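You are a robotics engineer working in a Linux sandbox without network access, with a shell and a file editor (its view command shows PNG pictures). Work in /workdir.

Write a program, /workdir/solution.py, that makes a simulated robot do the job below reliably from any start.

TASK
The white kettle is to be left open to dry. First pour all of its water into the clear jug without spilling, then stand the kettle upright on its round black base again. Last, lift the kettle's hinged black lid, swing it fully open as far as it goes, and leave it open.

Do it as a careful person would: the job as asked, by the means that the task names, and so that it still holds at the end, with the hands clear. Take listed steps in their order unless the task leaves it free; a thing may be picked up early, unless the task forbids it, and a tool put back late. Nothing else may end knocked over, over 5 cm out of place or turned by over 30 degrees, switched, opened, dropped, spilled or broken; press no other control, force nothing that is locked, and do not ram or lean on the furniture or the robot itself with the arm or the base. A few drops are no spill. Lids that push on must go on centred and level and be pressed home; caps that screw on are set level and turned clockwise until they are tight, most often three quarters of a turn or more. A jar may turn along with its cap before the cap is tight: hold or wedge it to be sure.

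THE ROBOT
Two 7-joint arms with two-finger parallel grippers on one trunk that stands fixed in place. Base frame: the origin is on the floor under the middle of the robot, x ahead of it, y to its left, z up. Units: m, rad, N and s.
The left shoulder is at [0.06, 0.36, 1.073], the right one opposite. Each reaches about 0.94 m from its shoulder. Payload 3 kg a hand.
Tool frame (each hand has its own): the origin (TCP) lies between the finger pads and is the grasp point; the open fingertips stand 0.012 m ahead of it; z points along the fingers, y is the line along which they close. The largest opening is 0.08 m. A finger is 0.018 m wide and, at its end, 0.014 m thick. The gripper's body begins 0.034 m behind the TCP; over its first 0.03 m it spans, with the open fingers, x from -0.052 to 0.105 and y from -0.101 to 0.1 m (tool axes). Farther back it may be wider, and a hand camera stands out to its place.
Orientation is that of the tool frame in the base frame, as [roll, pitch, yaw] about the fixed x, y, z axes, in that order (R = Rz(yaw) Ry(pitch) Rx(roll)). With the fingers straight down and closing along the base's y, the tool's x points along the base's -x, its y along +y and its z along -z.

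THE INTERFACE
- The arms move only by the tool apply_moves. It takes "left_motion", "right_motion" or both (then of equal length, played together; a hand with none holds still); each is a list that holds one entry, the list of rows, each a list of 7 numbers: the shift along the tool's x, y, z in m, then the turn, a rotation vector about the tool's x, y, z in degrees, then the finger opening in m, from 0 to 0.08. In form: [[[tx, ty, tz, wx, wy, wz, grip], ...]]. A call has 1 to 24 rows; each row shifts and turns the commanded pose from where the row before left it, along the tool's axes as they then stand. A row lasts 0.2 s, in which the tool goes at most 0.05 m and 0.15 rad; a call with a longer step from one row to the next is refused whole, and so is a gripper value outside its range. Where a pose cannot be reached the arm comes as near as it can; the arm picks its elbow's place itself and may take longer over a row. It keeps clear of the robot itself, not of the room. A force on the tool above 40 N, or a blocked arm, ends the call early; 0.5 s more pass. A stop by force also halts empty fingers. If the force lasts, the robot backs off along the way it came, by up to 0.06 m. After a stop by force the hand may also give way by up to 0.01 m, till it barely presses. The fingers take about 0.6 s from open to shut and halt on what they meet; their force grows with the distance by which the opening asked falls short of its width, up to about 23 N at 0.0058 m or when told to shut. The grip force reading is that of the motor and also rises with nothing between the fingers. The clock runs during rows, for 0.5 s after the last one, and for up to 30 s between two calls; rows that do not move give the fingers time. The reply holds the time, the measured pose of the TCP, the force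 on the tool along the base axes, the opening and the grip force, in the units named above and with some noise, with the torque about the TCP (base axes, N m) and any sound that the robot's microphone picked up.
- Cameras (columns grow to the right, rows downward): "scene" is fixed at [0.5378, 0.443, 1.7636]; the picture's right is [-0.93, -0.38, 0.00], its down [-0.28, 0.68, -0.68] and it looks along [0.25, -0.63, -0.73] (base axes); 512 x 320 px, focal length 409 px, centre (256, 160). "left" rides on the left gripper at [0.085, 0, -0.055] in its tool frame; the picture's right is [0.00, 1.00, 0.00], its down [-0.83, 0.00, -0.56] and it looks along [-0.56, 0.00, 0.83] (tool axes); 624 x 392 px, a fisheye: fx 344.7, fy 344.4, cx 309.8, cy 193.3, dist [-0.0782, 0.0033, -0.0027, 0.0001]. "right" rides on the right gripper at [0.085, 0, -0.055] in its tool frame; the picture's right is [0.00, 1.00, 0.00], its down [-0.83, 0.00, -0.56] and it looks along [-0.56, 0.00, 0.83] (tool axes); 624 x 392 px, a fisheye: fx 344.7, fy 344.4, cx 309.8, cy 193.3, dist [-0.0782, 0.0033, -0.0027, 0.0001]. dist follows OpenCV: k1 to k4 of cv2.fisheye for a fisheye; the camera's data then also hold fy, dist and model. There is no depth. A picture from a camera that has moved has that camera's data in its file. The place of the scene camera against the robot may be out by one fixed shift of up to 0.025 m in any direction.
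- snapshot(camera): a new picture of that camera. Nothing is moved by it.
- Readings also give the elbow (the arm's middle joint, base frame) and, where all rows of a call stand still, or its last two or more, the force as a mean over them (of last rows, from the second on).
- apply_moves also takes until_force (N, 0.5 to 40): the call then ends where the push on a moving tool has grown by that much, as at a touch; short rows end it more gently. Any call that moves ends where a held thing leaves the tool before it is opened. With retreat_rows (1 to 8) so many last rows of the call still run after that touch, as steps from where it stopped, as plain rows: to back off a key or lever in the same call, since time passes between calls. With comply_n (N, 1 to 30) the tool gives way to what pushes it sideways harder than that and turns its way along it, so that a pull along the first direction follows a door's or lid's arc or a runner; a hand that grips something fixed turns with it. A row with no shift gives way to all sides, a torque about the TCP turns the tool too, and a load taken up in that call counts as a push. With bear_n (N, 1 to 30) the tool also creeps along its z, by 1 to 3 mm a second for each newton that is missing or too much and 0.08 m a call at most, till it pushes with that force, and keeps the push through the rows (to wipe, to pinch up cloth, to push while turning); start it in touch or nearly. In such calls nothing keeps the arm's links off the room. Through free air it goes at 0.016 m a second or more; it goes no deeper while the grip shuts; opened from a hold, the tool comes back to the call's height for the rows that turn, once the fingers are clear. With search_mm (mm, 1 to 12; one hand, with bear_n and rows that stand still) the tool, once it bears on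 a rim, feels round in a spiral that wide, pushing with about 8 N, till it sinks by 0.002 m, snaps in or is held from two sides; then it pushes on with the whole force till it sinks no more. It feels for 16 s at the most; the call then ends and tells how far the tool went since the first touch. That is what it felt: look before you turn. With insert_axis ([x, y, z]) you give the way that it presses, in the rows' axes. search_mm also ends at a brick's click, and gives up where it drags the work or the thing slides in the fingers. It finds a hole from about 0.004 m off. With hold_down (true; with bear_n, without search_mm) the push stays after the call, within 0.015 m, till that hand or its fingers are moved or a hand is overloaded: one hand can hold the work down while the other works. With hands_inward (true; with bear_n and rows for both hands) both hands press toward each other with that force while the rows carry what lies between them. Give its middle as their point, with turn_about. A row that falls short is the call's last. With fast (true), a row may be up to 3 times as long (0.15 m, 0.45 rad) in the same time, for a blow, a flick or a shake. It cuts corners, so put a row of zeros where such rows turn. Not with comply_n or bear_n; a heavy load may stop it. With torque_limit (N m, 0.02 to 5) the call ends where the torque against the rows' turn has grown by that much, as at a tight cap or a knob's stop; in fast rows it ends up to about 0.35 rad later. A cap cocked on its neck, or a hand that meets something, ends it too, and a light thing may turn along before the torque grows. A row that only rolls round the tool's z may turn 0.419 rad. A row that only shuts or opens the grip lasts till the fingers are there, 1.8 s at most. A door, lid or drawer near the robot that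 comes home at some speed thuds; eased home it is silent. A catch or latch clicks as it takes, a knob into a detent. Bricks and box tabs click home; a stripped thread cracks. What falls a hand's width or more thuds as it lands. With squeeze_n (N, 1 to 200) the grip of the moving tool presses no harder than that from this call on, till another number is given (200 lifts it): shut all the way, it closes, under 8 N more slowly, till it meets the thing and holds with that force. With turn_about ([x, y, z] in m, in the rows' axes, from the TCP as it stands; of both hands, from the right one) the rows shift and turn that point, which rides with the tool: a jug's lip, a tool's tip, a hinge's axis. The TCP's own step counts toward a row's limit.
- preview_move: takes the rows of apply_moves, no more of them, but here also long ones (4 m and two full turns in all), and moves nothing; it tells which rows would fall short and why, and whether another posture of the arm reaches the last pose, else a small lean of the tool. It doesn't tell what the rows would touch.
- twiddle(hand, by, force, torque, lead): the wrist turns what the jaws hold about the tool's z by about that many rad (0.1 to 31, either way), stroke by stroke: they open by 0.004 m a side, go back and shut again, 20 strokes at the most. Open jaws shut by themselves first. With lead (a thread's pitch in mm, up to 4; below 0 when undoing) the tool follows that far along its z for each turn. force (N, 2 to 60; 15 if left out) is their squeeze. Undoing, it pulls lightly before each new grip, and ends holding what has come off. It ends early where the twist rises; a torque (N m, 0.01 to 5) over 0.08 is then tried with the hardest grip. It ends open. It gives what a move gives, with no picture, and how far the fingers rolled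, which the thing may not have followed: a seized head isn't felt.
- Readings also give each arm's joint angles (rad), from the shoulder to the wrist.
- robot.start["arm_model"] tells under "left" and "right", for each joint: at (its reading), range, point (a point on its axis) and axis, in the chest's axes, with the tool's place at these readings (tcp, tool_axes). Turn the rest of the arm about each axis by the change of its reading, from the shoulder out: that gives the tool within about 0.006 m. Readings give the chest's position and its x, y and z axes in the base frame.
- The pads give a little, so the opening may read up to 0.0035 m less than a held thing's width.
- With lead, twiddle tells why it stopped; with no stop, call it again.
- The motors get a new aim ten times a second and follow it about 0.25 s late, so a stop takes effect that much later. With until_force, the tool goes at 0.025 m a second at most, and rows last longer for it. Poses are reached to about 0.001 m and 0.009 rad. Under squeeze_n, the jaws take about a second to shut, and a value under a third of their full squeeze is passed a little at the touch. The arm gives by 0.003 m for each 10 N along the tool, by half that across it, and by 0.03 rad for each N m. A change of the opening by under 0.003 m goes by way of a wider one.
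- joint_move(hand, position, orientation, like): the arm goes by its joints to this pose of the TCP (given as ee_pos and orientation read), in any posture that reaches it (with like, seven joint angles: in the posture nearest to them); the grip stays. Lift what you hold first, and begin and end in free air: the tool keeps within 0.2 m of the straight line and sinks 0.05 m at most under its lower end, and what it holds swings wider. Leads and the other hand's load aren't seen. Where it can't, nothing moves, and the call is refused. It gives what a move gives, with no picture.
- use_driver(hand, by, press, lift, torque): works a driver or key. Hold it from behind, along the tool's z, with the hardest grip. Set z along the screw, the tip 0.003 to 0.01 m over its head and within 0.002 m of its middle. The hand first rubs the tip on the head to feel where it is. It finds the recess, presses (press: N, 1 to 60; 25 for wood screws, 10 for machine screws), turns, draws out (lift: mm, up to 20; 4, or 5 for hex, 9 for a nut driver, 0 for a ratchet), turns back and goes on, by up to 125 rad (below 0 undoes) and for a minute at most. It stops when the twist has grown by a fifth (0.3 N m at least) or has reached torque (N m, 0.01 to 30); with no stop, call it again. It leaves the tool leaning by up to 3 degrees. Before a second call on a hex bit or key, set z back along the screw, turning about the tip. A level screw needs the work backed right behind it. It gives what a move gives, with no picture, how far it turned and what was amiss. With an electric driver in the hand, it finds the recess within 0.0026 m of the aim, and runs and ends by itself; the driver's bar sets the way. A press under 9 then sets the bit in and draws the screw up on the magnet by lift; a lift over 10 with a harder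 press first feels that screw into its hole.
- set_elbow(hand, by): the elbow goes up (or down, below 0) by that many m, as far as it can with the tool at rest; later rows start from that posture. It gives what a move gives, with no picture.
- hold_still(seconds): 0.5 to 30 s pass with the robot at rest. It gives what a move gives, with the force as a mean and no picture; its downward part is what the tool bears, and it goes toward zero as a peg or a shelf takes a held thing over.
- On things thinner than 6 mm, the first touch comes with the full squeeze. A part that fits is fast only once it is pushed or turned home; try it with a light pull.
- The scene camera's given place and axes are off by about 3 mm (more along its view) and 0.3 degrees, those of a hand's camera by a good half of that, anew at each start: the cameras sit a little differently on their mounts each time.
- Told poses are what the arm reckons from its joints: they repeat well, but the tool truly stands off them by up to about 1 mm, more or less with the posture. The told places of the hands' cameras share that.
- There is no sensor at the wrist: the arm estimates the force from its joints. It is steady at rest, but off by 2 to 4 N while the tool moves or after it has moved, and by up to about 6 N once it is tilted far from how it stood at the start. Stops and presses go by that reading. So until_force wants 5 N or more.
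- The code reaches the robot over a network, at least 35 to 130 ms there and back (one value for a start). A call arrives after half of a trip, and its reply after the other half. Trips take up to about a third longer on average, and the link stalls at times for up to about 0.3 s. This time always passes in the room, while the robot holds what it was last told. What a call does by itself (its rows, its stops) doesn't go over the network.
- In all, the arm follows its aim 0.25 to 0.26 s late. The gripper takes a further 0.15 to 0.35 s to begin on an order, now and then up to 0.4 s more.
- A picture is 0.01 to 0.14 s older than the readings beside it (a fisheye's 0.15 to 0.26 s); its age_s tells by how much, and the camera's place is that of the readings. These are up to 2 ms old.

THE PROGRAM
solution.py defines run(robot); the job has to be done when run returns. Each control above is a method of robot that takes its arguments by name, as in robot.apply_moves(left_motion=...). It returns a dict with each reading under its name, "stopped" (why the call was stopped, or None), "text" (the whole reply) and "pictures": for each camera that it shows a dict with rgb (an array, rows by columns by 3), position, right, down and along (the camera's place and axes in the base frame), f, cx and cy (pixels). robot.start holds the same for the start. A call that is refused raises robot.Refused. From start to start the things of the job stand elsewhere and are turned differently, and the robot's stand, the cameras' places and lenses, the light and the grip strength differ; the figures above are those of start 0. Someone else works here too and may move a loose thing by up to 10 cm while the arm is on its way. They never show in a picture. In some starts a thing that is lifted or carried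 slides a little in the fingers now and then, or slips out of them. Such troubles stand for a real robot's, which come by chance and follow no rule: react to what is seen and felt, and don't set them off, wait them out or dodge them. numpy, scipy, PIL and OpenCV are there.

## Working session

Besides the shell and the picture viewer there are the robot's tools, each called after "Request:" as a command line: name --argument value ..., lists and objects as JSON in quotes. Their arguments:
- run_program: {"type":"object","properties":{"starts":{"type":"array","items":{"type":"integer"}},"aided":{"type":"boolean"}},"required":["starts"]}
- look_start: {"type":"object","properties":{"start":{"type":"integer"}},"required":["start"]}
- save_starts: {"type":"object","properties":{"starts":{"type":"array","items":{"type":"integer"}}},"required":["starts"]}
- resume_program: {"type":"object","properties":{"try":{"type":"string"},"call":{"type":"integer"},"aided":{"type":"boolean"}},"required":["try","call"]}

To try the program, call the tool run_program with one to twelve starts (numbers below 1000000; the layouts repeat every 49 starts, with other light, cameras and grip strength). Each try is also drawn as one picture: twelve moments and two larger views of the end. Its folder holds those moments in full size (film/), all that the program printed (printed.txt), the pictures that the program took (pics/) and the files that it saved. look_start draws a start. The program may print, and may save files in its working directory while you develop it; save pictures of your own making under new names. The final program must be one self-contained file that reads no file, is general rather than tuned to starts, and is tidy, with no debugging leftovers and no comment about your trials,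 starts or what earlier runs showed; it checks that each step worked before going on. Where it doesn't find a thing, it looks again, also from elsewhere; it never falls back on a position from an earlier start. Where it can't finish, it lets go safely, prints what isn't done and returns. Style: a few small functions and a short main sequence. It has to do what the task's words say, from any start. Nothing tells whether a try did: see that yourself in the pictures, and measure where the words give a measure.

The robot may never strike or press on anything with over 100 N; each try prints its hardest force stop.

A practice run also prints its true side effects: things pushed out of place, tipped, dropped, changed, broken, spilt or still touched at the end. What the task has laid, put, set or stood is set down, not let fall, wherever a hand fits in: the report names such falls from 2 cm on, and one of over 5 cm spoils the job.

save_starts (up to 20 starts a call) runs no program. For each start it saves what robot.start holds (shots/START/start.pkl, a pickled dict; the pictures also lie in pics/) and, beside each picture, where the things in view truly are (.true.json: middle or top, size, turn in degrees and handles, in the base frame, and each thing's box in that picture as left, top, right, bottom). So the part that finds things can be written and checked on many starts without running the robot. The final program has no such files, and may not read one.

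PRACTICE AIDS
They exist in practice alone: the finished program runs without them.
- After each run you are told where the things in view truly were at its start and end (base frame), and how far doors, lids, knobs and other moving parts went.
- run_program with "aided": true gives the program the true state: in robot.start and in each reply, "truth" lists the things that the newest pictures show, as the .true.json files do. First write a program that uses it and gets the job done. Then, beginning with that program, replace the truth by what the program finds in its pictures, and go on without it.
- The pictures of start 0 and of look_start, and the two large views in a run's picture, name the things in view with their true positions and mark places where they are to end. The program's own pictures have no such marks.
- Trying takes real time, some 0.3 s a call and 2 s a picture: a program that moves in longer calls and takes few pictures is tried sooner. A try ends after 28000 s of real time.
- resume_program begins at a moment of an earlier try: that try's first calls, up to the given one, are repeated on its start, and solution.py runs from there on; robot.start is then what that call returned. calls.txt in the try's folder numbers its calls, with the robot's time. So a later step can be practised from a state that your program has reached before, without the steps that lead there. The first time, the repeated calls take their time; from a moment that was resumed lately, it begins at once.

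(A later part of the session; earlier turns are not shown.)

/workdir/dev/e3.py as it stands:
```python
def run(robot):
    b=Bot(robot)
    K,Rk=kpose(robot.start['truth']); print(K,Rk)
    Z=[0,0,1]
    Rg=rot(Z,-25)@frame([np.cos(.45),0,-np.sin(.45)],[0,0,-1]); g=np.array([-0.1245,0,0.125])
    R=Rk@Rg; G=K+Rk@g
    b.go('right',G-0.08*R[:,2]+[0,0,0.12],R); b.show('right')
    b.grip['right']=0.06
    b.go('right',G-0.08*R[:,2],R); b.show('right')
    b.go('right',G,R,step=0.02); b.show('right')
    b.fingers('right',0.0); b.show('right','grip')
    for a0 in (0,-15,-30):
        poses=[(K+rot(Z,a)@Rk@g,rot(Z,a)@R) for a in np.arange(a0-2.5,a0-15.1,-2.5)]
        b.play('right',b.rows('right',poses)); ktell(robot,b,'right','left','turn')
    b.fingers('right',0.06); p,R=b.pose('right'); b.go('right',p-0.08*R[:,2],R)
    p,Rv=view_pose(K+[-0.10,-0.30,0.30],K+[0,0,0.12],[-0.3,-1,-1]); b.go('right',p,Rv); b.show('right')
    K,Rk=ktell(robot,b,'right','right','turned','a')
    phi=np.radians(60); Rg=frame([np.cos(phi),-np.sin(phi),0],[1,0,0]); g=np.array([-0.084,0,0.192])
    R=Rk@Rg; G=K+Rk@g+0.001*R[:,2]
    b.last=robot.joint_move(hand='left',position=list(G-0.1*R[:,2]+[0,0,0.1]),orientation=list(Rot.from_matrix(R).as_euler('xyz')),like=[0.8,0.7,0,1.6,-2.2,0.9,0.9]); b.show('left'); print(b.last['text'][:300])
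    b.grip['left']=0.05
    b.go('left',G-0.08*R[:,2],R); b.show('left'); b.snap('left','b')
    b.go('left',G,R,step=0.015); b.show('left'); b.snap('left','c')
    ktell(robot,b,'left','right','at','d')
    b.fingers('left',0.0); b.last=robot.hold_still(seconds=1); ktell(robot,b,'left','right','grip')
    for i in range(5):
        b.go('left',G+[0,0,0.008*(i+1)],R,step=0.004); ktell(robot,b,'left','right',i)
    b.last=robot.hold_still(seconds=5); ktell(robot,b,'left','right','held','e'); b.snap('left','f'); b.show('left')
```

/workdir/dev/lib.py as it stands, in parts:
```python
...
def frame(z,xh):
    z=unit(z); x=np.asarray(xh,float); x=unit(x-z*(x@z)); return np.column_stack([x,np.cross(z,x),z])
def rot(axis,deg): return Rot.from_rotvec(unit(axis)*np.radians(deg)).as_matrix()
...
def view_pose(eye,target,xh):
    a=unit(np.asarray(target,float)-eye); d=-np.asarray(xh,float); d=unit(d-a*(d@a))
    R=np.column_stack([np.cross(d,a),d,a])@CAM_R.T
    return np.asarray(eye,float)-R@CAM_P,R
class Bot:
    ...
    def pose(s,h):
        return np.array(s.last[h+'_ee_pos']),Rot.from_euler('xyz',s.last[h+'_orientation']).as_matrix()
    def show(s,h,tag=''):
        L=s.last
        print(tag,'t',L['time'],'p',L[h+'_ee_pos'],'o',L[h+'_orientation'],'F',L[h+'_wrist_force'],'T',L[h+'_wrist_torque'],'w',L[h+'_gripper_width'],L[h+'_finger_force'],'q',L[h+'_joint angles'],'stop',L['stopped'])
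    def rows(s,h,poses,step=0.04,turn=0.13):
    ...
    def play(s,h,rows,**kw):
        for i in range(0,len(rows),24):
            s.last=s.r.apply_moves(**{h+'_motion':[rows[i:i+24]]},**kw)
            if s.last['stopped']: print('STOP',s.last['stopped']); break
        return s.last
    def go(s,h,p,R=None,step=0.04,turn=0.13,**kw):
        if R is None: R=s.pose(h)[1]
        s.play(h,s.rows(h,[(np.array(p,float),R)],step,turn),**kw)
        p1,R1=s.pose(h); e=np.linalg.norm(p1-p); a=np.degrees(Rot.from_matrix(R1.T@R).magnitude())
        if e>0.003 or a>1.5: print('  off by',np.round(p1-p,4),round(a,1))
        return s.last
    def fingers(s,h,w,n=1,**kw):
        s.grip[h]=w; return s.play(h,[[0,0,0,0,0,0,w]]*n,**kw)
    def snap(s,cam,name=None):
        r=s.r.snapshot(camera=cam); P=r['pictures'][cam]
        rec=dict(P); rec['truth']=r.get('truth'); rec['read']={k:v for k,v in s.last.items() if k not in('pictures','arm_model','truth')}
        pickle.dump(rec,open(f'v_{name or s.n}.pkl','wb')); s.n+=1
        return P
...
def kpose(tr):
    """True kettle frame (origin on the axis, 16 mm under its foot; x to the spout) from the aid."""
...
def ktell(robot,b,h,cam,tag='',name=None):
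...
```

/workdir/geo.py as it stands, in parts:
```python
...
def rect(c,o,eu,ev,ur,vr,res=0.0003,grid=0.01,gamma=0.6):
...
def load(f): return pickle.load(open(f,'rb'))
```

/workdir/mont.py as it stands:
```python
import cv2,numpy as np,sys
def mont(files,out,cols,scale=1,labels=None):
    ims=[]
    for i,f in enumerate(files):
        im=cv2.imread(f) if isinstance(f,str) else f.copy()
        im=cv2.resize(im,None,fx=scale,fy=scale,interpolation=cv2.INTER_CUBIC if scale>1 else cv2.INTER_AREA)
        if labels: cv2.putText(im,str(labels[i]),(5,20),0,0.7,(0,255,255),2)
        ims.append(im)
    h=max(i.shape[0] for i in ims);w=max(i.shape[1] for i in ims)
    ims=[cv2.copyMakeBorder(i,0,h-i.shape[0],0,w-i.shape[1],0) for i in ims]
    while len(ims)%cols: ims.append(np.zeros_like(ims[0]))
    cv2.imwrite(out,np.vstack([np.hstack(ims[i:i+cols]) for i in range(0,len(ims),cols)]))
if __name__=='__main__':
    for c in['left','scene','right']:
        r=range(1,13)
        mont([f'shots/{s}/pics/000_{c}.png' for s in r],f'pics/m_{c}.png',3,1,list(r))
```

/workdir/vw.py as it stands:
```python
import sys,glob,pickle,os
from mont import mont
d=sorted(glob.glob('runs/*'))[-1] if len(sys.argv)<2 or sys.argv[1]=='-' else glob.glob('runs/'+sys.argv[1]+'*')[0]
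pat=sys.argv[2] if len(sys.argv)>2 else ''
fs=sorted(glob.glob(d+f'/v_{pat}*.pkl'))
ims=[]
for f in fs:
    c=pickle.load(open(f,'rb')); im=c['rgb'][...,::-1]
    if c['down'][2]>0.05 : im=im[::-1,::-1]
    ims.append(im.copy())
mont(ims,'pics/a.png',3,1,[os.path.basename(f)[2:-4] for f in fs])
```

Request:
resume_program --try "006_start0" --call 36 --aided true

```text
start 0: the program ran to its end; ended at 120 s after 65 calls; force stops 0; side effects: kettle tipped; kettle is still touched; kettle lid was not taken as far as it goes; picture: runs/007_start0/film.png
truly, at the start (base frame, m): kettle middle [0.78, -0.234, 0.914], turned -90.0 degrees; water jug middle [0.856, 0.08, 0.905], turned 76.0 degrees; kettle lid middle [0.78, -0.206, 1.015], turned to -0.0 degrees (shut 0.0, open 82.0)
truly, at the end (base frame, m): kettle middle [0.831, 0.023, 1.154], turned 77.0 degrees; water jug middle [0.856, 0.08, 0.905], turned 76.0 degrees; kettle base top [0.78, -0.202, 0.817], turned 180.0 degrees; kettle lid middle [0.864, 0.104, 1.096], turned to 0.3 degrees (shut 0.0, open 82.0); kettle switch middle [0.716, -0.004, 1.196], turned to -0.0 degrees (shut 0.0, open 14.0); kettle base plug middle [0.982, -0.05, 0.97], turned -90.0 degrees; kettle base middle [0.78, -0.202, 0.811], turned -90.0 degrees; mug middle [0.65, -0.02, 0.847], turned -80.0 degrees; mug middle [0.66, 0.11, 0.847], turned -110.0 degrees; kettle base cord middle [0.937, -0.091, 0.833]; watering can middle [0.78, 0.42, 0.907], turned -120.0 degrees
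truly, parts that move: kettle lid turns from 0 (shut) to 82 (open) degrees: -0 at the start, -0 to 0.3 on the way, 0.3 at the end; kettle switch turns from 0 (shut) to 14 (open) degrees: 0 at the start, 0 to 0 on the way, -0 at the end
07, -0.11, -0.01]
left_gripper_width: 0.0251
left_finger_force: 23.2
left_joint angles: [-0.398, 0.833, 0.925, 1.401, -0.675, 0.089, 0.548]
left_elbow: [0.332, 0.403, 1.249]
right_ee_pos: [0.5359, -0.2717, 1.075]
right_orientation: [2.55, 0.688, -2.573]
right_wrist_force: [-0.8, 3.0, 1.3]
right_mean force: [-0.72, 3.01, 1.36]
right_wrist_torque: [-0.57, -0.06, -0.12]
right_gripper_width: 0.0799
right_finger_force: 0.0
right_joint angles: [0.354, -0.227, -0.405, 2.421, 0.949, 1.033, -1.393]
right_elbow: [0.0739, -0.3901, 1.3978]
chest position: [0.0003, 0.0001, 1.073]
chest axes: [[1.0, 0.0, -0.0002], [0.0, 1.0, 0.0], [0.0002, 0.0, 1.0]]
[{'name': 'kettle', 'centre': [0.831, 0.023, 1.154], 'size': [0.219, 0.156, 0.196], 'yaw': 77.0, 'tilt': 108, 'foot_top_z': [1.016, 1.291], 'handles': [[0.842, 0.065, 1.238]]}, {'name': 'water jug', 'centre': [0.856, 0.08, 0.905], 'size': [0.175, 0.119, 0.21], 'yaw': 76.0, 'tilt': 0, 'foot_top_z': [0.8, 1.01], 'handles': [[0.875, 0.158, 0.934]]}, {'name': 'kettle base', 'top': [0.78, -0.202, 0.817], 'size': [0.02, 0.02], 'yaw': 180.0}, {'name': 'kettle lid', 'centre': [0.864, 0.104, 1.096], 'handles': [[0.87, 0.12, 1.073]], 'moves': 'turns', 'axis': [0.94, -0.35, 0.04], 'pivot': [0.867, 0.122, 1.151], 'now': 0.3, 'shut_open': [0.0, 82.0]}, {'name': 'kettle switch', 'centre': [0.716, -0.004, 1.196], 'handles': [[0.713, 0.002, 1.197]], 'moves': 'turns', 'axis': [0.53, 0.09, 0.84], 'pivot': [0.746, -0.022, 1.179], 'now': -0.0, 'shut_open': [0.0, 14.0]}, {'name': 'kettle base plug', 'centre': [0.982, -0.05, 0.97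], 'size': [0.036, 0.04, 0.024], 'yaw': -90.0, 'tilt': 90, 'foot_top_z': [0.95, 0.99]}, {'name': 'kettle base', 'centre': [0.78, -0.202, 0.811], 'size': [0.179, 0.179, 0.023], 'yaw': -90.0, 'tilt': 0, 'foot_top_z': [0.8, 0.823]}, {'name': 'mug', 'centre': [0.65, -0.02, 0.847], 'size': [0.116, 0.078, 0.095], 'yaw': -80.0, 'tilt': 0, 'foot_top_z': [0.8, 0.895], 'handles': [[0.659, -0.073, 0.855]]}, {'name': 'mug', 'centre': [0.66, 0.11, 0.847], 'size': [0.116, 0.078, 0.095], 'yaw': -110.0, 'tilt': 0, 'foot_top_z': [0.8, 0.895], 'handles': [[0.642, 0.059, 0.855]]}, {'name': 'kettle base cord', 'centre': [0.937, -0.091, 0.833], 'corners': [[0.862, -0.202, 0.809], [0.982, -0.045, 0.861], [0.981, -0.044, 0.839], [0.862, -0.202, 0.809]], 'top_z': 0.94}, {'name': 'watering can', 'centre': [0.78, 0.42, 0.907], 'size': [0.329, 0.108, 0.214], 'yaw': -120.0, 'tilt': 0, 'foot_top_z': [0.8, 1.014], 'handles': [[0.75, 0.368, 1.004]]}]
```

```bash
cd /workdir; cat $(ls -d runs/* | tail -1)/printed.txt | cut -c1-260; python3 vw.py
```

```text
held K [ 0.7788 -0.2088  0.8354] ypr [46.5  1.7 -1.6] tcp in K [-0.0832 -0.0008  0.1947] F [0.8, 0.8, -9.9] T [-0.55, 0.63, -0.2] w 0.0259 23.5 [-0.0]
 t 43.8 p [0.7801, -0.1619, 1.1062] o [1.578, -0.035, 1.747] F [0.6, 0.9, -10.2] T [-0.67, 0.32, -0.19] w 0.0273 22.5 q [0.733, 0.941, 0.056, 0.97, -1.843, 0.995, 0.37] stop None
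over K [ 0.7974 -0.0957  0.9045] ypr [66.   5.1  2.3] tcp in K [-0.0853 -0.0034  0.1951] F [0.6, 0.9, -10.2] T [-0.67, 0.32, -0.19] w 0.0273 22.5 [-0.0]
  off by [-0.0749 -0.159   0.0491] 77.8
 t 47.5 p [0.5359, -0.2717, 1.075] o [2.548, 0.688, -2.575] F [0.3, 2.9, 0.4] T [-0.24, 0.0, 0.03] w 0.0799 0.1 q [0.354, -0.227, -0.407, 2.421, 0.951, 1.033, -1.391] stop None
0 K [ 0.7987 -0.0995  0.9039] ypr [65.7  6.   1.6] tcp in K [-0.0854 -0.0036  0.1948] F [0.7, 1.3, -10.1] T [-0.69, 0.3, -0.24] w 0.0273 22.4 [-0.0]
    lip [-0.0058 -0.0696  0.3038] [0.731, 0.942, 0.059, 0.965, -1.834, 0.993, 0.358]
5 [1.0, -0.1, -10.6] [-0.68, 0.18, -0.13]
10 K [ 0.7903 -0.1227  0.9095] ypr [66.  15.9  0.6] tcp in K [-0.0855 -0.0035  0.1949] F [1.0, 0.0, -11.0] T [-0.48, 0.17, -0.09] w 0.0273 22.9 [-0.0]
    lip [-0.0049 -0.0606  0.2895] [0.688, 0.894, 0.101, 0.991, -1.756, 0.953, 0.433]
15 [1.1, 0.9, -10.6] [-0.4, 0.18, -0.13]
20 K [ 0.7864 -0.1312  0.9218] ypr [64.1 22.5  0.2] tcp in K [-0.0847 -0.0035  0.1945] F [0.8, 0.1, -10.4] T [-0.21, 0.1, -0.2] w 0.0262 22.8 [-0.0]
    lip [ 0.0027 -0.0526  0.2858] [0.63, 0.834, 0.138, 1.04, -1.688, 0.881, 0.51]
25 [1.9, 0.5, -10.8] [-0.3, 0.08, -0.17]
30 K [ 0.7872 -0.1298  0.9333] ypr [62.8 28.1 -0.8] tcp in K [-0.0864 -0.0038  0.1948] F [1.2, 0.0, -11.1] T [-0.23, 0.09, -0.16] w 0.0246 23.2 [-0.0]
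    lip [ 0.0103 -0.0375  0.2817] [0.565, 0.78, 0.171, 1.086, -1.613, 0.81, 0.588]
35 [1.9, 1.0, -9.9] [-0.15, 0.22, -0.26]
40 K [ 0.7893 -0.1279  0.9459] ypr [61.8 34.1 -2.4] tcp in K [-0.0871 -0.0038  0.195 ] F [1.0, 0.2, -10.8] T [-0.05, 0.1, -0.17] w 0.024 22.7 [-0.0]
    lip [ 0.0165 -0.0214  0.2762] [0.463, 0.728, 0.243, 1.143, -1.578, 0.724, 0.677]
45 [0.6, -0.1, -10.3] [0.11, -0.02, -0.08]
50 K [ 0.7842 -0.1406  0.9667] ypr [60.9 43.4 -4.5] tcp in K [-0.0866 -0.0043  0.1952] F [1.6, 0.1, -10.9] T [0.22, -0.1, -0.08] w 0.024 22.7 [-0.0]
    lip [ 0.0162 -0.0156  0.266 ] [0.389, 0.691, 0.279, 1.178, -1.482, 0.639, 0.724]
55 [1.1, -0.2, -10.6] [0.34, -0.14, -0.01]
60 K [ 0.7792 -0.1489  0.9899] ypr [59.2 53.3 -6.7] tcp in K [-0.087  -0.0044  0.1949] F [1.5, 0.6, -10.7] T [0.39, -0.12, -0.08] w 0.024 23.2 [-0.0]
    lip [ 0.0167 -0.0107  0.253 ] [0.302, 0.661, 0.318, 1.213, -1.377, 0.536, 0.761]
65 [1.5, -0.1, -10.1] [0.57, -0.12, -0.13]
70 K [ 0.7796 -0.1498  1.0172] ypr [ 54.4  61.8 -12. ] tcp in K [-0.0872 -0.0041  0.195 ] F [1.3, 0.7, -9.5] T [0.66, -0.03, -0.22] w 0.0243 22.6 [-0.0]
    lip [ 0.0199 -0.0051  0.2469] [0.213, 0.639, 0.354, 1.253, -1.274, 0.428, 0.791]
75 [1.5, 0.1, -9.4] [0.71, -0.15, -0.19]
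80 K [ 0.7786 -0.1408  1.0405] ypr [59.5 69.7 -8.9] tcp in K [-0.0869 -0.0053  0.1947] F [1.5, 0.3, -9.9] T [0.76, -0.25, -0.16] w 0.0246 23.2 [-0.0]
    lip [0.0122 0.0091 0.2408] [0.113, 0.635, 0.407, 1.285, -1.152, 0.321, 0.784]
85 [1.1, 0.5, -10.2] [0.85, -0.24, -0.05]
90 K [ 0.7795 -0.1339  1.0755] ypr [ 50.4  79.6 -18.4] tcp in K [-0.0869 -0.0056  0.1944] F [1.2, 0.3, -9.5] T [0.94, -0.17, -0.08] w 0.0246 22.8 [-0.0]
    lip [0.0116 0.0128 0.2366] [-0.009, 0.644, 0.499, 1.319, -0.993, 0.237, 0.723]
95 [-0.5, 0.6, -8.4] [1.01, -0.26, -0.14]
100 K [ 0.7785 -0.1202  1.1022] ypr [ 20.7  87.6 -48.1] tcp in K [-0.0864 -0.006   0.1948] F [0.8, -0.8, -7.5] T [1.02, -0.19, -0.07] w 0.0251 22.9 [-0.0]
    lip [0.0071 0.0195 0.2321] [-0.136, 0.675, 0.618, 1.354, -0.853, 0.168, 0.658]
105 [0.6, -0.3, -7.2] [0.99, -0.35, -0.1]
110 K [ 0.7809 -0.1056  1.1329] ypr [ -97.6   81.1 -166. ] tcp in K [-0.0859 -0.0061  0.1947] F [1.0, -0.1, -7.4] T [0.9, -0.31, -0.06] w 0.0251 23.2 [0.1]
    lip [0.0059 0.0185 0.2266] [-0.288, 0.749, 0.792, 1.382, -0.763, 0.122, 0.597]
115 [-0.7, 0.8, -6.4] [0.91, -0.37, -0.14]
120 K [ 0.7895 -0.0879  1.1599] ypr [-103.    71.5 -172.4] tcp in K [-0.086  -0.0063  0.1941] F [1.0, -0.6, -5.0] T [1.09, -0.08, -0.03] w 0.0251 22.9 [0.3]
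    lip [0.0052 0.0175 0.2221] [-0.398, 0.833, 0.925, 1.401, -0.675, 0.089, 0.548]
end K [ 0.7895 -0.0879  1.1599] ypr [-103.    71.5 -172.4] tcp in K [-0.086  -0.0063  0.1941] F [0.5, -0.4, -5.4] T [1.07, -0.11, -0.01] w 0.0251 23.2 [0.3]
time: 119.5
left_ee_pos: [0.8676, 0.1085, 1.1806]
left_orientation: [-2.28, 0.893, -2.747]
left_wrist_force: [0.5, -0.4, -5.4]
left_mean force: [0.83, -0.42, -5.26]
left_wrist_torque: [1.07, -0.11, -0.01]
left_gripper_width: 0.0251
left_finger_force: 23.2
left_joint angles: [-0.398, 0.833, 0.925, 1.401, -0.675, 0.089, 0.548]
left_elbow: [0.332, 0.403, 1.249]
right_ee_pos: [0.5359, -0.2717, 1.075]
right_orientation: [2.55, 0.688, -2.573]
right_wrist_force: [-0.8, 3.0, 1.3]
right_mean force: [-0.72, 3.01, 1.36]
right_wrist_torque: [-0.57, -0.06, -0.12]
right_gripper_width: 0.0799
right_finger_force: 0.0
right_joint angles: [0.354, -0.227, -0.405, 2.421, 0.949, 1.033, -1.393]
right_elbow: [0.0739, -0.3901, 1.3978]
chest position: [0.0003, 0.0001, 1.073]
chest axes: [[1.0, 0.0, -0.0002], [0.0, 1.0, 0.0], [0.0002, 0.0, 1.0]]
[{'name': 'kettle', 'centre': [0.831, 0.023, 1.154], 'size': [0.219, 0.156, 0.196], 'yaw': 77.0, 'tilt': 108, 'foot_top_z': [1.016, 1.291], 'handles': [[0.842, 0.065, 1.238]]}, {'name': 'water jug', 'centre': [0.856, 0.08, 0.905], 'size': [0.175, 0.119, 0.21],
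```

View /workdir/pics/a.png

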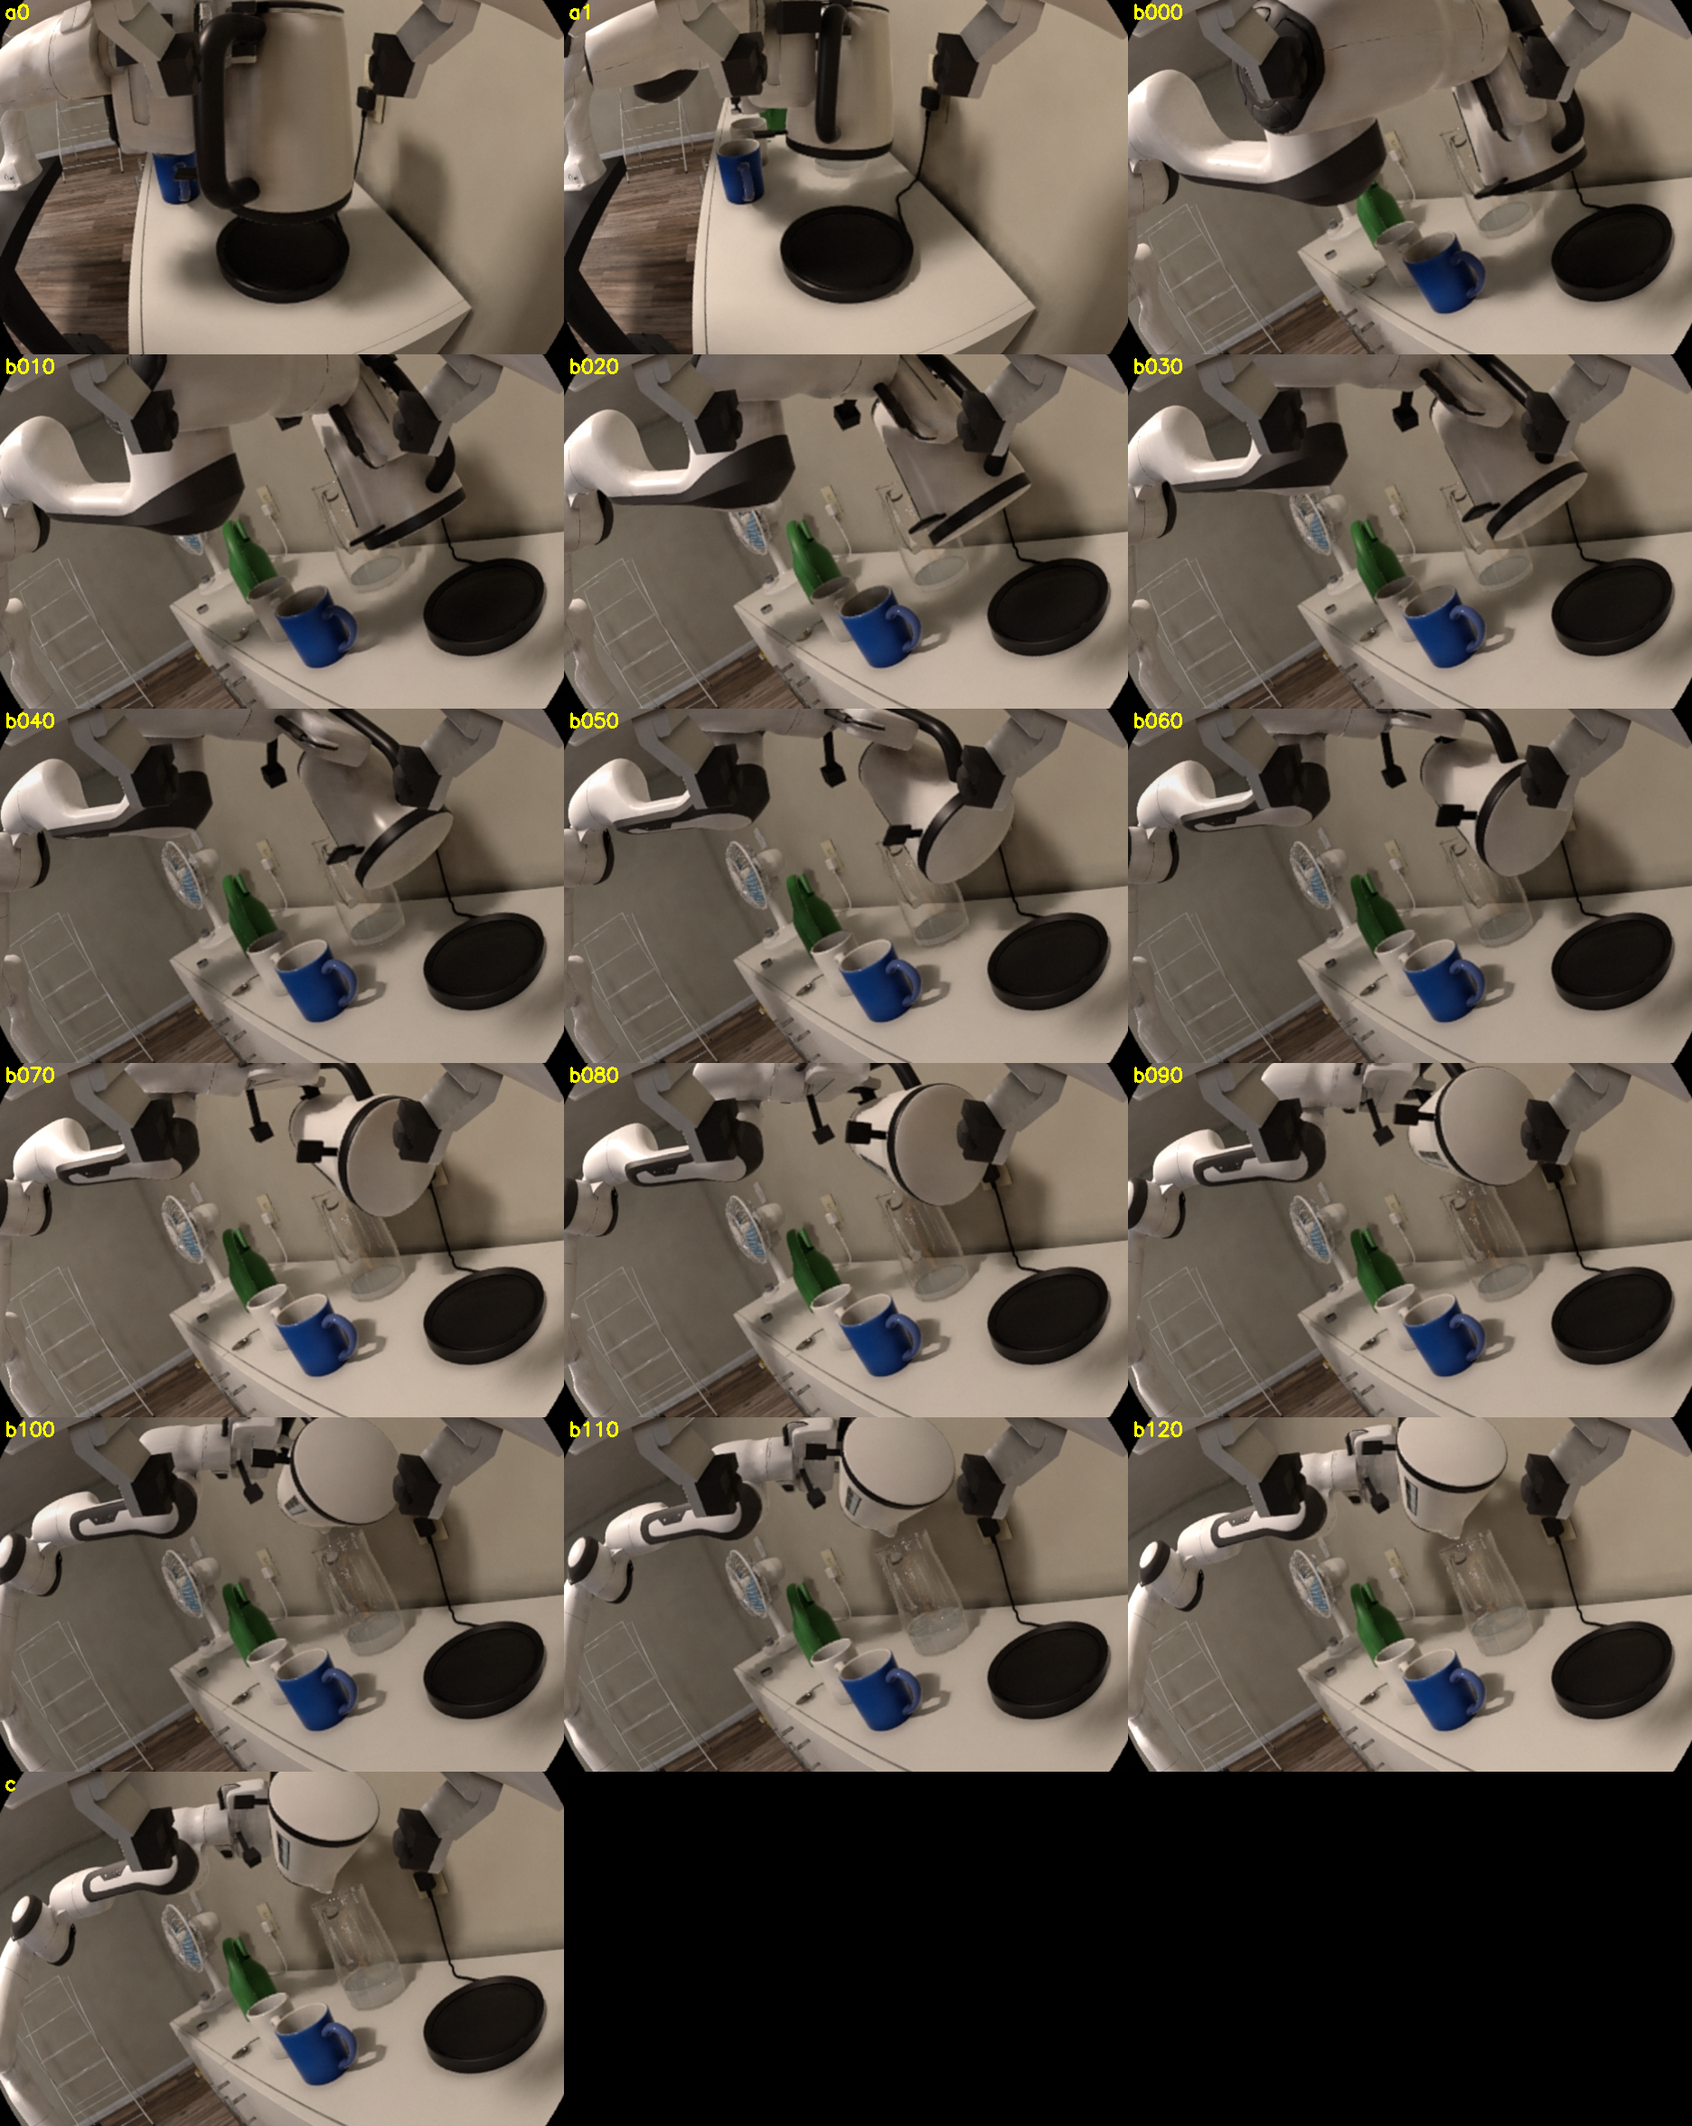

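```bash
cd /workdir; cat runs/006_start0/calls.txt | sed -n 10,22p; cat > dev/e5.py <<'E'
def rel(robot,b,Rg0,g0,tag,name=None):
    if name: b.snap('left',name); tr=pickle.load(open(f'v_{name}.pkl','rb'))['truth']
    else: tr=robot.snapshot(camera='left')['truth']
    r=kpose(tr)
    if r is None: r=kpose(robot.snapshot(camera='right')['truth'])
    o,R=r; p,Rt=b.pose('left'); L=b.last
    Rn=Rt@Rg0.T; lip=np.array([0.076,0,0.209]); on=p-Rn@g0
    print(tag,'rel ypr',np.round(Rot.from_matrix(Rn.T@R).as_euler('ZYX',degrees=True),1),'tcp',np.round(1e3*R.T@(p-o),1),'lipshift',np.round(1e3*Rn.T@(o+R@lip-on-Rn@lip)),'F',L['left_wrist_force'],'w',L['left_gripper_width'],np.round(L['left_joint angles'],1))
    return o,R
def run(robot):
    b=Bot(robot); Z=[0,0,1]
    K,Rk=ktell(robot,b,'right','right','turned')
    p,R=b.pose('right'); b.go('right',p+[-0.1,-0.12,0.05],R)
    phi=np.radians(PHI); Rg=frame([np.cos(phi),-np.sin(phi),0],[SIDE,0,0]); Rg=rot([0,1,0],SLOPE)@Rg; g=np.array([-UG,0,0.194])+DEEP*Rg[:,2]
    R=Rk@Rg; G=K+Rk@g
    b.last=robot.joint_move(hand='left',position=list(G-0.1*R[:,2]+[0,0,0.1]),orientation=list(Rot.from_matrix(R).as_euler('xyz')),like=[0.8,0.7,0,1.6,-2.2,0.9,0.9 if SIDE>0 else -2.2]); b.show('left')
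    b.grip['left']=0.05
    b.go('left',G-0.08*R[:,2],R); b.snap('left','a')
    b.go('left',G,R,step=0.015); b.show('left')
    rel(robot,b,Rg,g,'at','b')
    b.fingers('left',0.0); rel(robot,b,Rg,g,'grip')
    b.go('left',G+[0,0,0.04],R,step=0.004); rel(robot,b,Rg,g,'lift','c')
    b.go('left',G+[0,0,0.13],R,step=0.015); rel(robot,b,Rg,g,'up')
    P=G+[0.0,0.15,0.15]; Rk=rot(Z,72)
    b.go('left',P,Rk@Rg,step=0.02,turn=0.06); rel(robot,b,Rg,g,'carried')
    for th in (20,35,50,65,80,50,20,0):
        b.go('left',P,Rk@rot([0,1,0],th)@Rg,turn=0.03); rel(robot,b,Rg,g,th,'d%d'%th if th in(80,0) else None)
E
(echo "PHI,SIDE,UG,DEEP,SLOPE=60,1,0.084,0.001,0"; cat dev/lib.py dev/e5.py) > solution.py
```

```text
10 12.7 s snapshot
11 13.8 s apply_moves
12 14.8 s apply_moves
13 17.2 s apply_moves
14 17.2 s snapshot
15 21.0 s joint_move
16 22.3 s apply_moves
17 22.4 s snapshot
18 24.1 s apply_moves
19 24.2 s snapshot
20 24.3 s snapshot
21 25.6 s apply_moves
22 27.2 s hold_still
```

Request:
resume_program --try "006_start0" --call 13 --aided true

```text
start 0: the program ran to its end; ended at 61 s after 31 calls; force stops 0; side effects: kettle is still touched; kettle lid was not taken as far as it goes; picture: runs/008_start0/film.png
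truly, at the start (base frame, m): kettle middle [0.78, -0.234, 0.914], turned -90.0 degrees; water jug middle [0.856, 0.08, 0.905], turned 76.0 degrees; kettle lid middle [0.78, -0.206, 1.015], turned to -0.0 degrees (shut 0.0, open 82.0)
truly, at the end (base frame, m): kettle middle [0.737, -0.07, 1.055], turned -116.0 degrees; water jug middle [0.856, 0.08, 0.905], turned 76.0 degrees; kettle base top [0.78, -0.202, 0.817], turned 180.0 degrees; kettle lid middle [0.754, -0.029, 1.15], turned to -0.0 degrees (shut 0.0, open 82.0); kettle switch middle [0.637, -0.061, 0.981], turned to -0.0 degrees (shut 0.0, open 14.0); kettle base plug middle [0.982, -0.05, 0.97], turned -90.0 degrees; mug middle [0.65, -0.02, 0.847], turned -80.0 degrees; kettle base middle [0.78, -0.202, 0.811], turned -90.0 degrees; kettle base cord middle [0.937, -0.091, 0.833]; mug middle [0.66, 0.11, 0.847], turned -110.0 degrees
truly, parts that move: kettle lid turns from 0 (shut) to 82 (open) degrees: -0 at the start, -0 to -0 on the way, -0 at the end; kettle switch turns from 0 (shut) to 14 (open) degrees: 0 at the start, 0 to 0 on the way, -0 at the end
turned K [ 0.7803 -0.2031  0.7997] ypr [44.8  0.2 -0.1] tcp in K [-0.1935 -0.0966  0.288 ] F [0.1, 2.4, 0.2] T [-0.38, -0.04, -0.02] w 0.0602 0.0 [-0.0]
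 t 22.6 p [0.6254, -0.236, 1.0943] o [1.573, 0.005, 1.307] F [0.8, 1.0, 2.2] T [0.05, 0.25, -0.15] w 0.0799 0.0 q [0.857, 0.593, 0.059, 1.531, -2.201, 0.833, 0.792] stop None
 t 25.6 p [0.7224, -0.2613, 0.993] o [1.574, 0.003, 1.307] F [0.4, 0.0, 2.1] T [-0.11, 0.21, 0.01] w 0.05 0.0 q [0.778, 1.07, 0.065, 0.969, -2.238, 0.721, 0.749] stop None
at rel ypr [-0.  -0.  -0.1] tcp [-82.8  -0.6 193. ] lipshift [-1. -0.  1.] F [0.4, 0.0, 2.1] w 0.05 [ 0.8  1.1  0.1  1.  -2.2  0.7  0.7]
grip rel ypr [-0.1 -0.5 -0.3] tcp [-82.4  -1.  194.7] lipshift [-1. -0.  1.] F [-0.6, -0.1, 4.1] w 0.0251 [ 0.8  1.1  0.1  1.  -2.2  0.7  0.7]
lift rel ypr [ 1.2  0.7 -0.9] tcp [-82.7  -0.4 194.4] lipshift [-1.  3. -2.] F [0.3, 0.8, -9.5] w 0.0254 [ 0.8  1.   0.1  1.  -2.2  0.7  0.7]
up rel ypr [ 1.4  2.1 -1.5] tcp [-83.5  -0.8 195.8] lipshift [ 0.  4. -8.] F [0.0, -0.2, -10.7] w 0.0259 [ 0.8  0.9  0.1  1.  -2.1  0.6  0.5]
carried rel ypr [-7.7  8.1  1.1] tcp [-85.   -4.6 194.6] lipshift [  1. -18. -23.] F [0.4, 0.1, -9.6] w 0.027 [ 0.8  0.6  0.   1.4 -1.9  1.1  0.5]
20 rel ypr [-8.6  5.   2.3] tcp [-84.9  -5.1 195.3] lipshift [  1. -21. -15.] F [1.2, 1.6, -10.9] w 0.0262 [ 0.7  0.6  0.1  1.4 -1.7  1.   0.7]
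35 rel ypr [-5.8 -0.9  2. ] tcp [-86.9  -4.6 194.9] lipshift [  3. -13.   2.] F [1.5, 0.5, -10.7] w 0.0246 [ 0.6  0.5  0.1  1.4 -1.6  0.9  0.8]
50 rel ypr [-5.1 -4.4  1.8] tcp [-87.7  -5.4 195. ] lipshift [  2. -10.  12.] F [0.4, 0.6, -9.7] w 0.024 [ 0.6  0.5  0.2  1.4 -1.5  0.7  0.9]
65 rel ypr [-4.5 -5.1  2.2] tcp [-87.8  -4.8 195.2] lipshift [ 2. -9. 13.] F [1.4, 1.2, -10.1] w 0.024 [ 0.5  0.5  0.2  1.5 -1.4  0.6  1.1]
80 rel ypr [-4.5 -5.4  2.5] tcp [-87.6  -5.  194.9] lipshift [ 2. -9. 15.] F [0.8, 0.6, -9.6] w 0.024 [ 0.4  0.5  0.2  1.5 -1.3  0.4  1.2]
50 rel ypr [-4.2 -5.8  2.5] tcp [-87.6  -4.3 195.3] lipshift [ 2. -9. 15.] F [1.6, 1.3, -10.2] w 0.024 [ 0.6  0.5  0.2  1.4 -1.5  0.7  1. ]
20 rel ypr [-4.6 -3.1  2.1] tcp [-88.3  -5.4 194.9] lipshift [ 4. -9.  8.] F [1.0, 0.1, -11.0] w 0.024 [ 0.7  0.6  0.1  1.4 -1.7  1.   0.7]
0 rel ypr [-7.7  9.5 -1.1] tcp [-90.7  -6.7 194.8] lipshift [  7. -16. -29.] F [0.4, 1.0, -10.6] w 0.0267 [ 0.8  0.6  0.   1.4 -1.9  1.1  0.5]
```

```bash
cd /workdir; cat $(ls -d runs/* | tail -1)/printed.txt | cut -c1-260
```

```text
turned K [ 0.7803 -0.2031  0.7997] ypr [44.8  0.2 -0.1] tcp in K [-0.1935 -0.0966  0.288 ] F [0.1, 2.4, 0.2] T [-0.38, -0.04, -0.02] w 0.0602 0.0 [-0.0]
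 t 22.6 p [0.6254, -0.236, 1.0943] o [1.573, 0.005, 1.307] F [0.8, 1.0, 2.2] T [0.05, 0.25, -0.15] w 0.0799 0.0 q [0.857, 0.593, 0.059, 1.531, -2.201, 0.833, 0.792] stop None
 t 25.6 p [0.7224, -0.2613, 0.993] o [1.574, 0.003, 1.307] F [0.4, 0.0, 2.1] T [-0.11, 0.21, 0.01] w 0.05 0.0 q [0.778, 1.07, 0.065, 0.969, -2.238, 0.721, 0.749] stop None
at rel ypr [-0.  -0.  -0.1] tcp [-82.8  -0.6 193. ] lipshift [-1. -0.  1.] F [0.4, 0.0, 2.1] w 0.05 [ 0.8  1.1  0.1  1.  -2.2  0.7  0.7]
grip rel ypr [-0.1 -0.5 -0.3] tcp [-82.4  -1.  194.7] lipshift [-1. -0.  1.] F [-0.6, -0.1, 4.1] w 0.0251 [ 0.8  1.1  0.1  1.  -2.2  0.7  0.7]
lift rel ypr [ 1.2  0.7 -0.9] tcp [-82.7  -0.4 194.4] lipshift [-1.  3. -2.] F [0.3, 0.8, -9.5] w 0.0254 [ 0.8  1.   0.1  1.  -2.2  0.7  0.7]
up rel ypr [ 1.4  2.1 -1.5] tcp [-83.5  -0.8 195.8] lipshift [ 0.  4. -8.] F [0.0, -0.2, -10.7] w 0.0259 [ 0.8  0.9  0.1  1.  -2.1  0.6  0.5]
carried rel ypr [-7.7  8.1  1.1] tcp [-85.   -4.6 194.6] lipshift [  1. -18. -23.] F [0.4, 0.1, -9.6] w 0.027 [ 0.8  0.6  0.   1.4 -1.9  1.1  0.5]
20 rel ypr [-8.6  5.   2.3] tcp [-84.9  -5.1 195.3] lipshift [  1. -21. -15.] F [1.2, 1.6, -10.9] w 0.0262 [ 0.7  0.6  0.1  1.4 -1.7  1.   0.7]
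35 rel ypr [-5.8 -0.9  2. ] tcp [-86.9  -4.6 194.9] lipshift [  3. -13.   2.] F [1.5, 0.5, -10.7] w 0.0246 [ 0.6  0.5  0.1  1.4 -1.6  0.9  0.8]
50 rel ypr [-5.1 -4.4  1.8] tcp [-87.7  -5.4 195. ] lipshift [  2. -10.  12.] F [0.4, 0.6, -9.7] w 0.024 [ 0.6  0.5  0.2  1.4 -1.5  0.7  0.9]
65 rel ypr [-4.5 -5.1  2.2] tcp [-87.8  -4.8 195.2] lipshift [ 2. -9. 13.] F [1.4, 1.2, -10.1] w 0.024 [ 0.5  0.5  0.2  1.5 -1.4  0.6  1.1]
80 rel ypr [-4.5 -5.4  2.5] tcp [-87.6  -5.  194.9] lipshift [ 2. -9. 15.] F [0.8, 0.6, -9.6] w 0.024 [ 0.4  0.5  0.2  1.5 -1.3  0.4  1.2]
50 rel ypr [-4.2 -5.8  2.5] tcp [-87.6  -4.3 195.3] lipshift [ 2. -9. 15.] F [1.6, 1.3, -10.2] w 0.024 [ 0.6  0.5  0.2  1.4 -1.5  0.7  1. ]
20 rel ypr [-4.6 -3.1  2.1] tcp [-88.3  -5.4 194.9] lipshift [ 4. -9.  8.] F [1.0, 0.1, -11.0] w 0.024 [ 0.7  0.6  0.1  1.4 -1.7  1.   0.7]
0 rel ypr [-7.7  9.5 -1.1] tcp [-90.7  -6.7 194.8] lipshift [  7. -16. -29.] F [0.4, 1.0, -10.6] w 0.0267 [ 0.8  0.6  0.   1.4 -1.9  1.1  0.5]
```

```bash
cd /workdir; python3 -c "
from geo import *
from mont import mont
from scipy.spatial.transform import Rotation as Rot
c=load('runs/006_start0/v_d.pkl'); p=np.array(c['read']['left_ee_pos']); R=Rot.from_euler('xyz',c['read']['left_orientation']).as_matrix()
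print(R.T@(c['position']-p))
ims=[rect(c,p+x*R[:,0],R[:,2],R[:,1],(-0.14,0.03),(-0.11,0.11),res=0.0003) for x in (-0.052,-0.02)]
c=load('runs/005_start1/v_c.pkl'); p=np.array(c['read']['right_ee_pos']); R=Rot.from_euler('xyz',c['read']['right_orientation']).as_matrix()
print(R.T@(c['position']-p))
ims.append(rect(c,p,-R[:,2],-R[:,0],(-0.03,0.14),(-0.12,0.1),res=0.0003))
mont(ims,'pics/a.png',3)
"; (echo "PHI,SIDE,UG,DEEP,SLOPE=78,-1,0.088,0.002,5"; cat dev/lib.py dev/e5.py) > solution.py
```

```text
[-0.2443547   0.10633868  0.02251458]
[-0.11931886  0.39777069 -0.05688698]
```

View /workdir/pics/a.png

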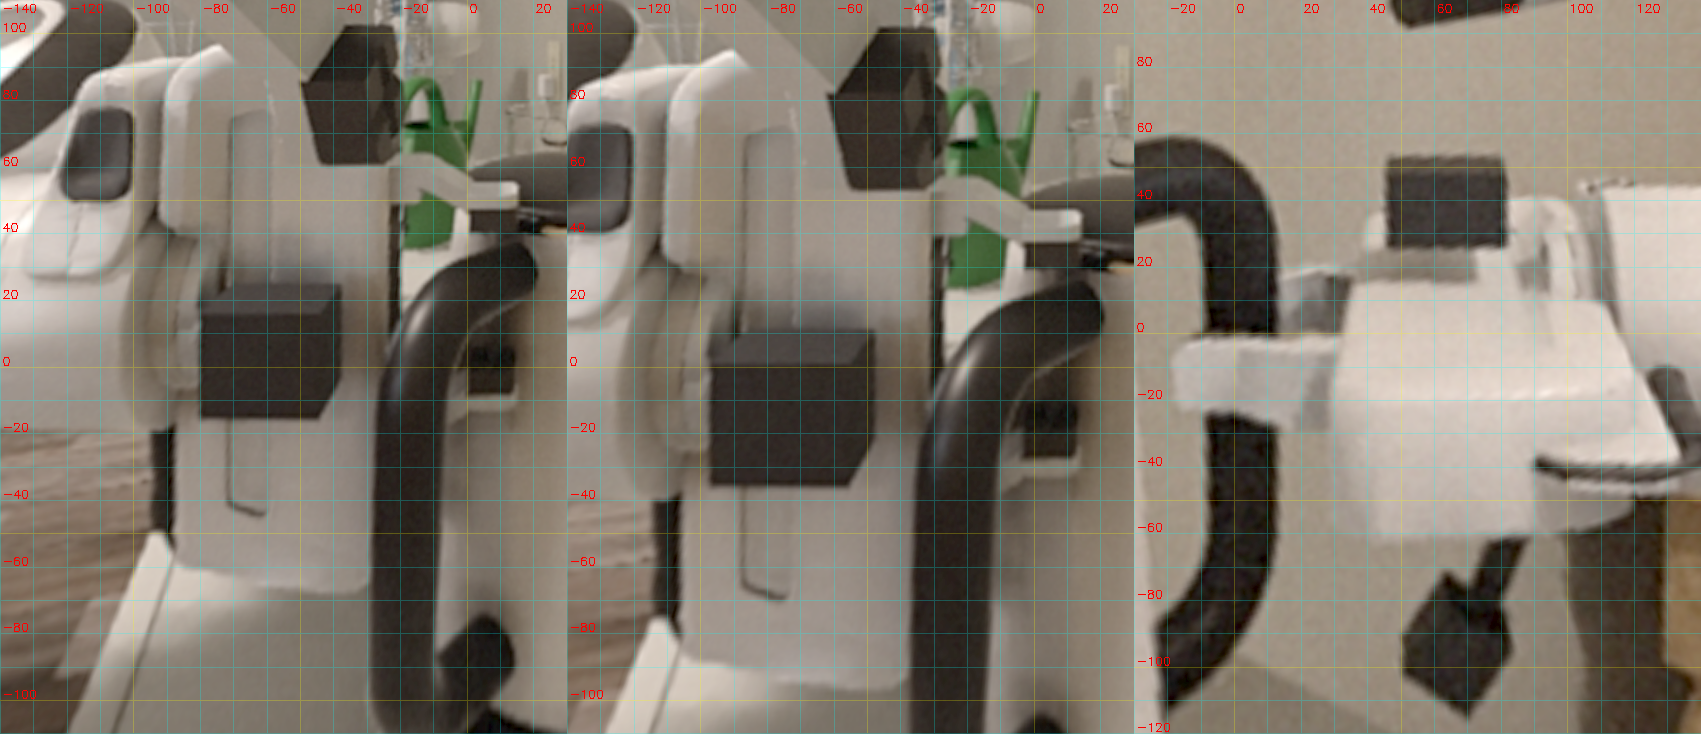

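```bash
cd /workdir; python3 - <<'E'
s=open('dev/e5.py').read()
s=s.replace("""    K,Rk=ktell(robot,b,'right','right','turned')
    p,R=b.pose('right'); b.go('right',p+[-0.1,-0.12,0.05],R)
""","""    K,Rk=kpose(robot.start['truth'])
    Rg=rot(Z,-25)@frame([np.cos(.45),0,-np.sin(.45)],[0,0,-1]); g=np.array([-0.1245,0,0.125])
    R=Rk@Rg; G=K+Rk@g
    b.go('right',G-0.08*R[:,2]+[0,0,0.12],R)
    b.grip['right']=0.06
    b.go('right',G-0.08*R[:,2],R)
    b.go('right',G,R,step=0.02)
    b.fingers('right',0.0)
    b.play('right',b.rows('right',[(K+rot(Z,a)@Rk@g,rot(Z,a)@R) for a in np.linspace(0,S0-90,16)[1:]]))
    b.fingers('right',0.06); p,R=b.pose('right'); b.go('right',p-0.08*R[:,2],R)
    p,Rv=view_pose(K+[-0.12,-0.40,0.30],K+[0,0,0.12],[-0.3,-1,-1]); b.go('right',p,Rv); b.show('right')
    K,Rk=ktell(robot,b,'right','right','turned')
""").replace("Rk=rot(Z,72)","Rk=rot(Z,S1)").replace("P=G+[0.0,0.15,0.15]","P=G+[0.0,0.15,0.16]").replace("rel(robot,b,Rg,g,'lift','c')","rel(robot,b,Rg,g,'lift','c'); b.snap('right','cc')")
open('dev/e5.py','w').write(s)
E
(echo "PHI,SIDE,UG,DEEP,SLOPE,S0,S1=80,-1,0.088,0.002,5,58,85"; cat dev/lib.py dev/e5.py) > solution.py
```

```text
(no output)
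```

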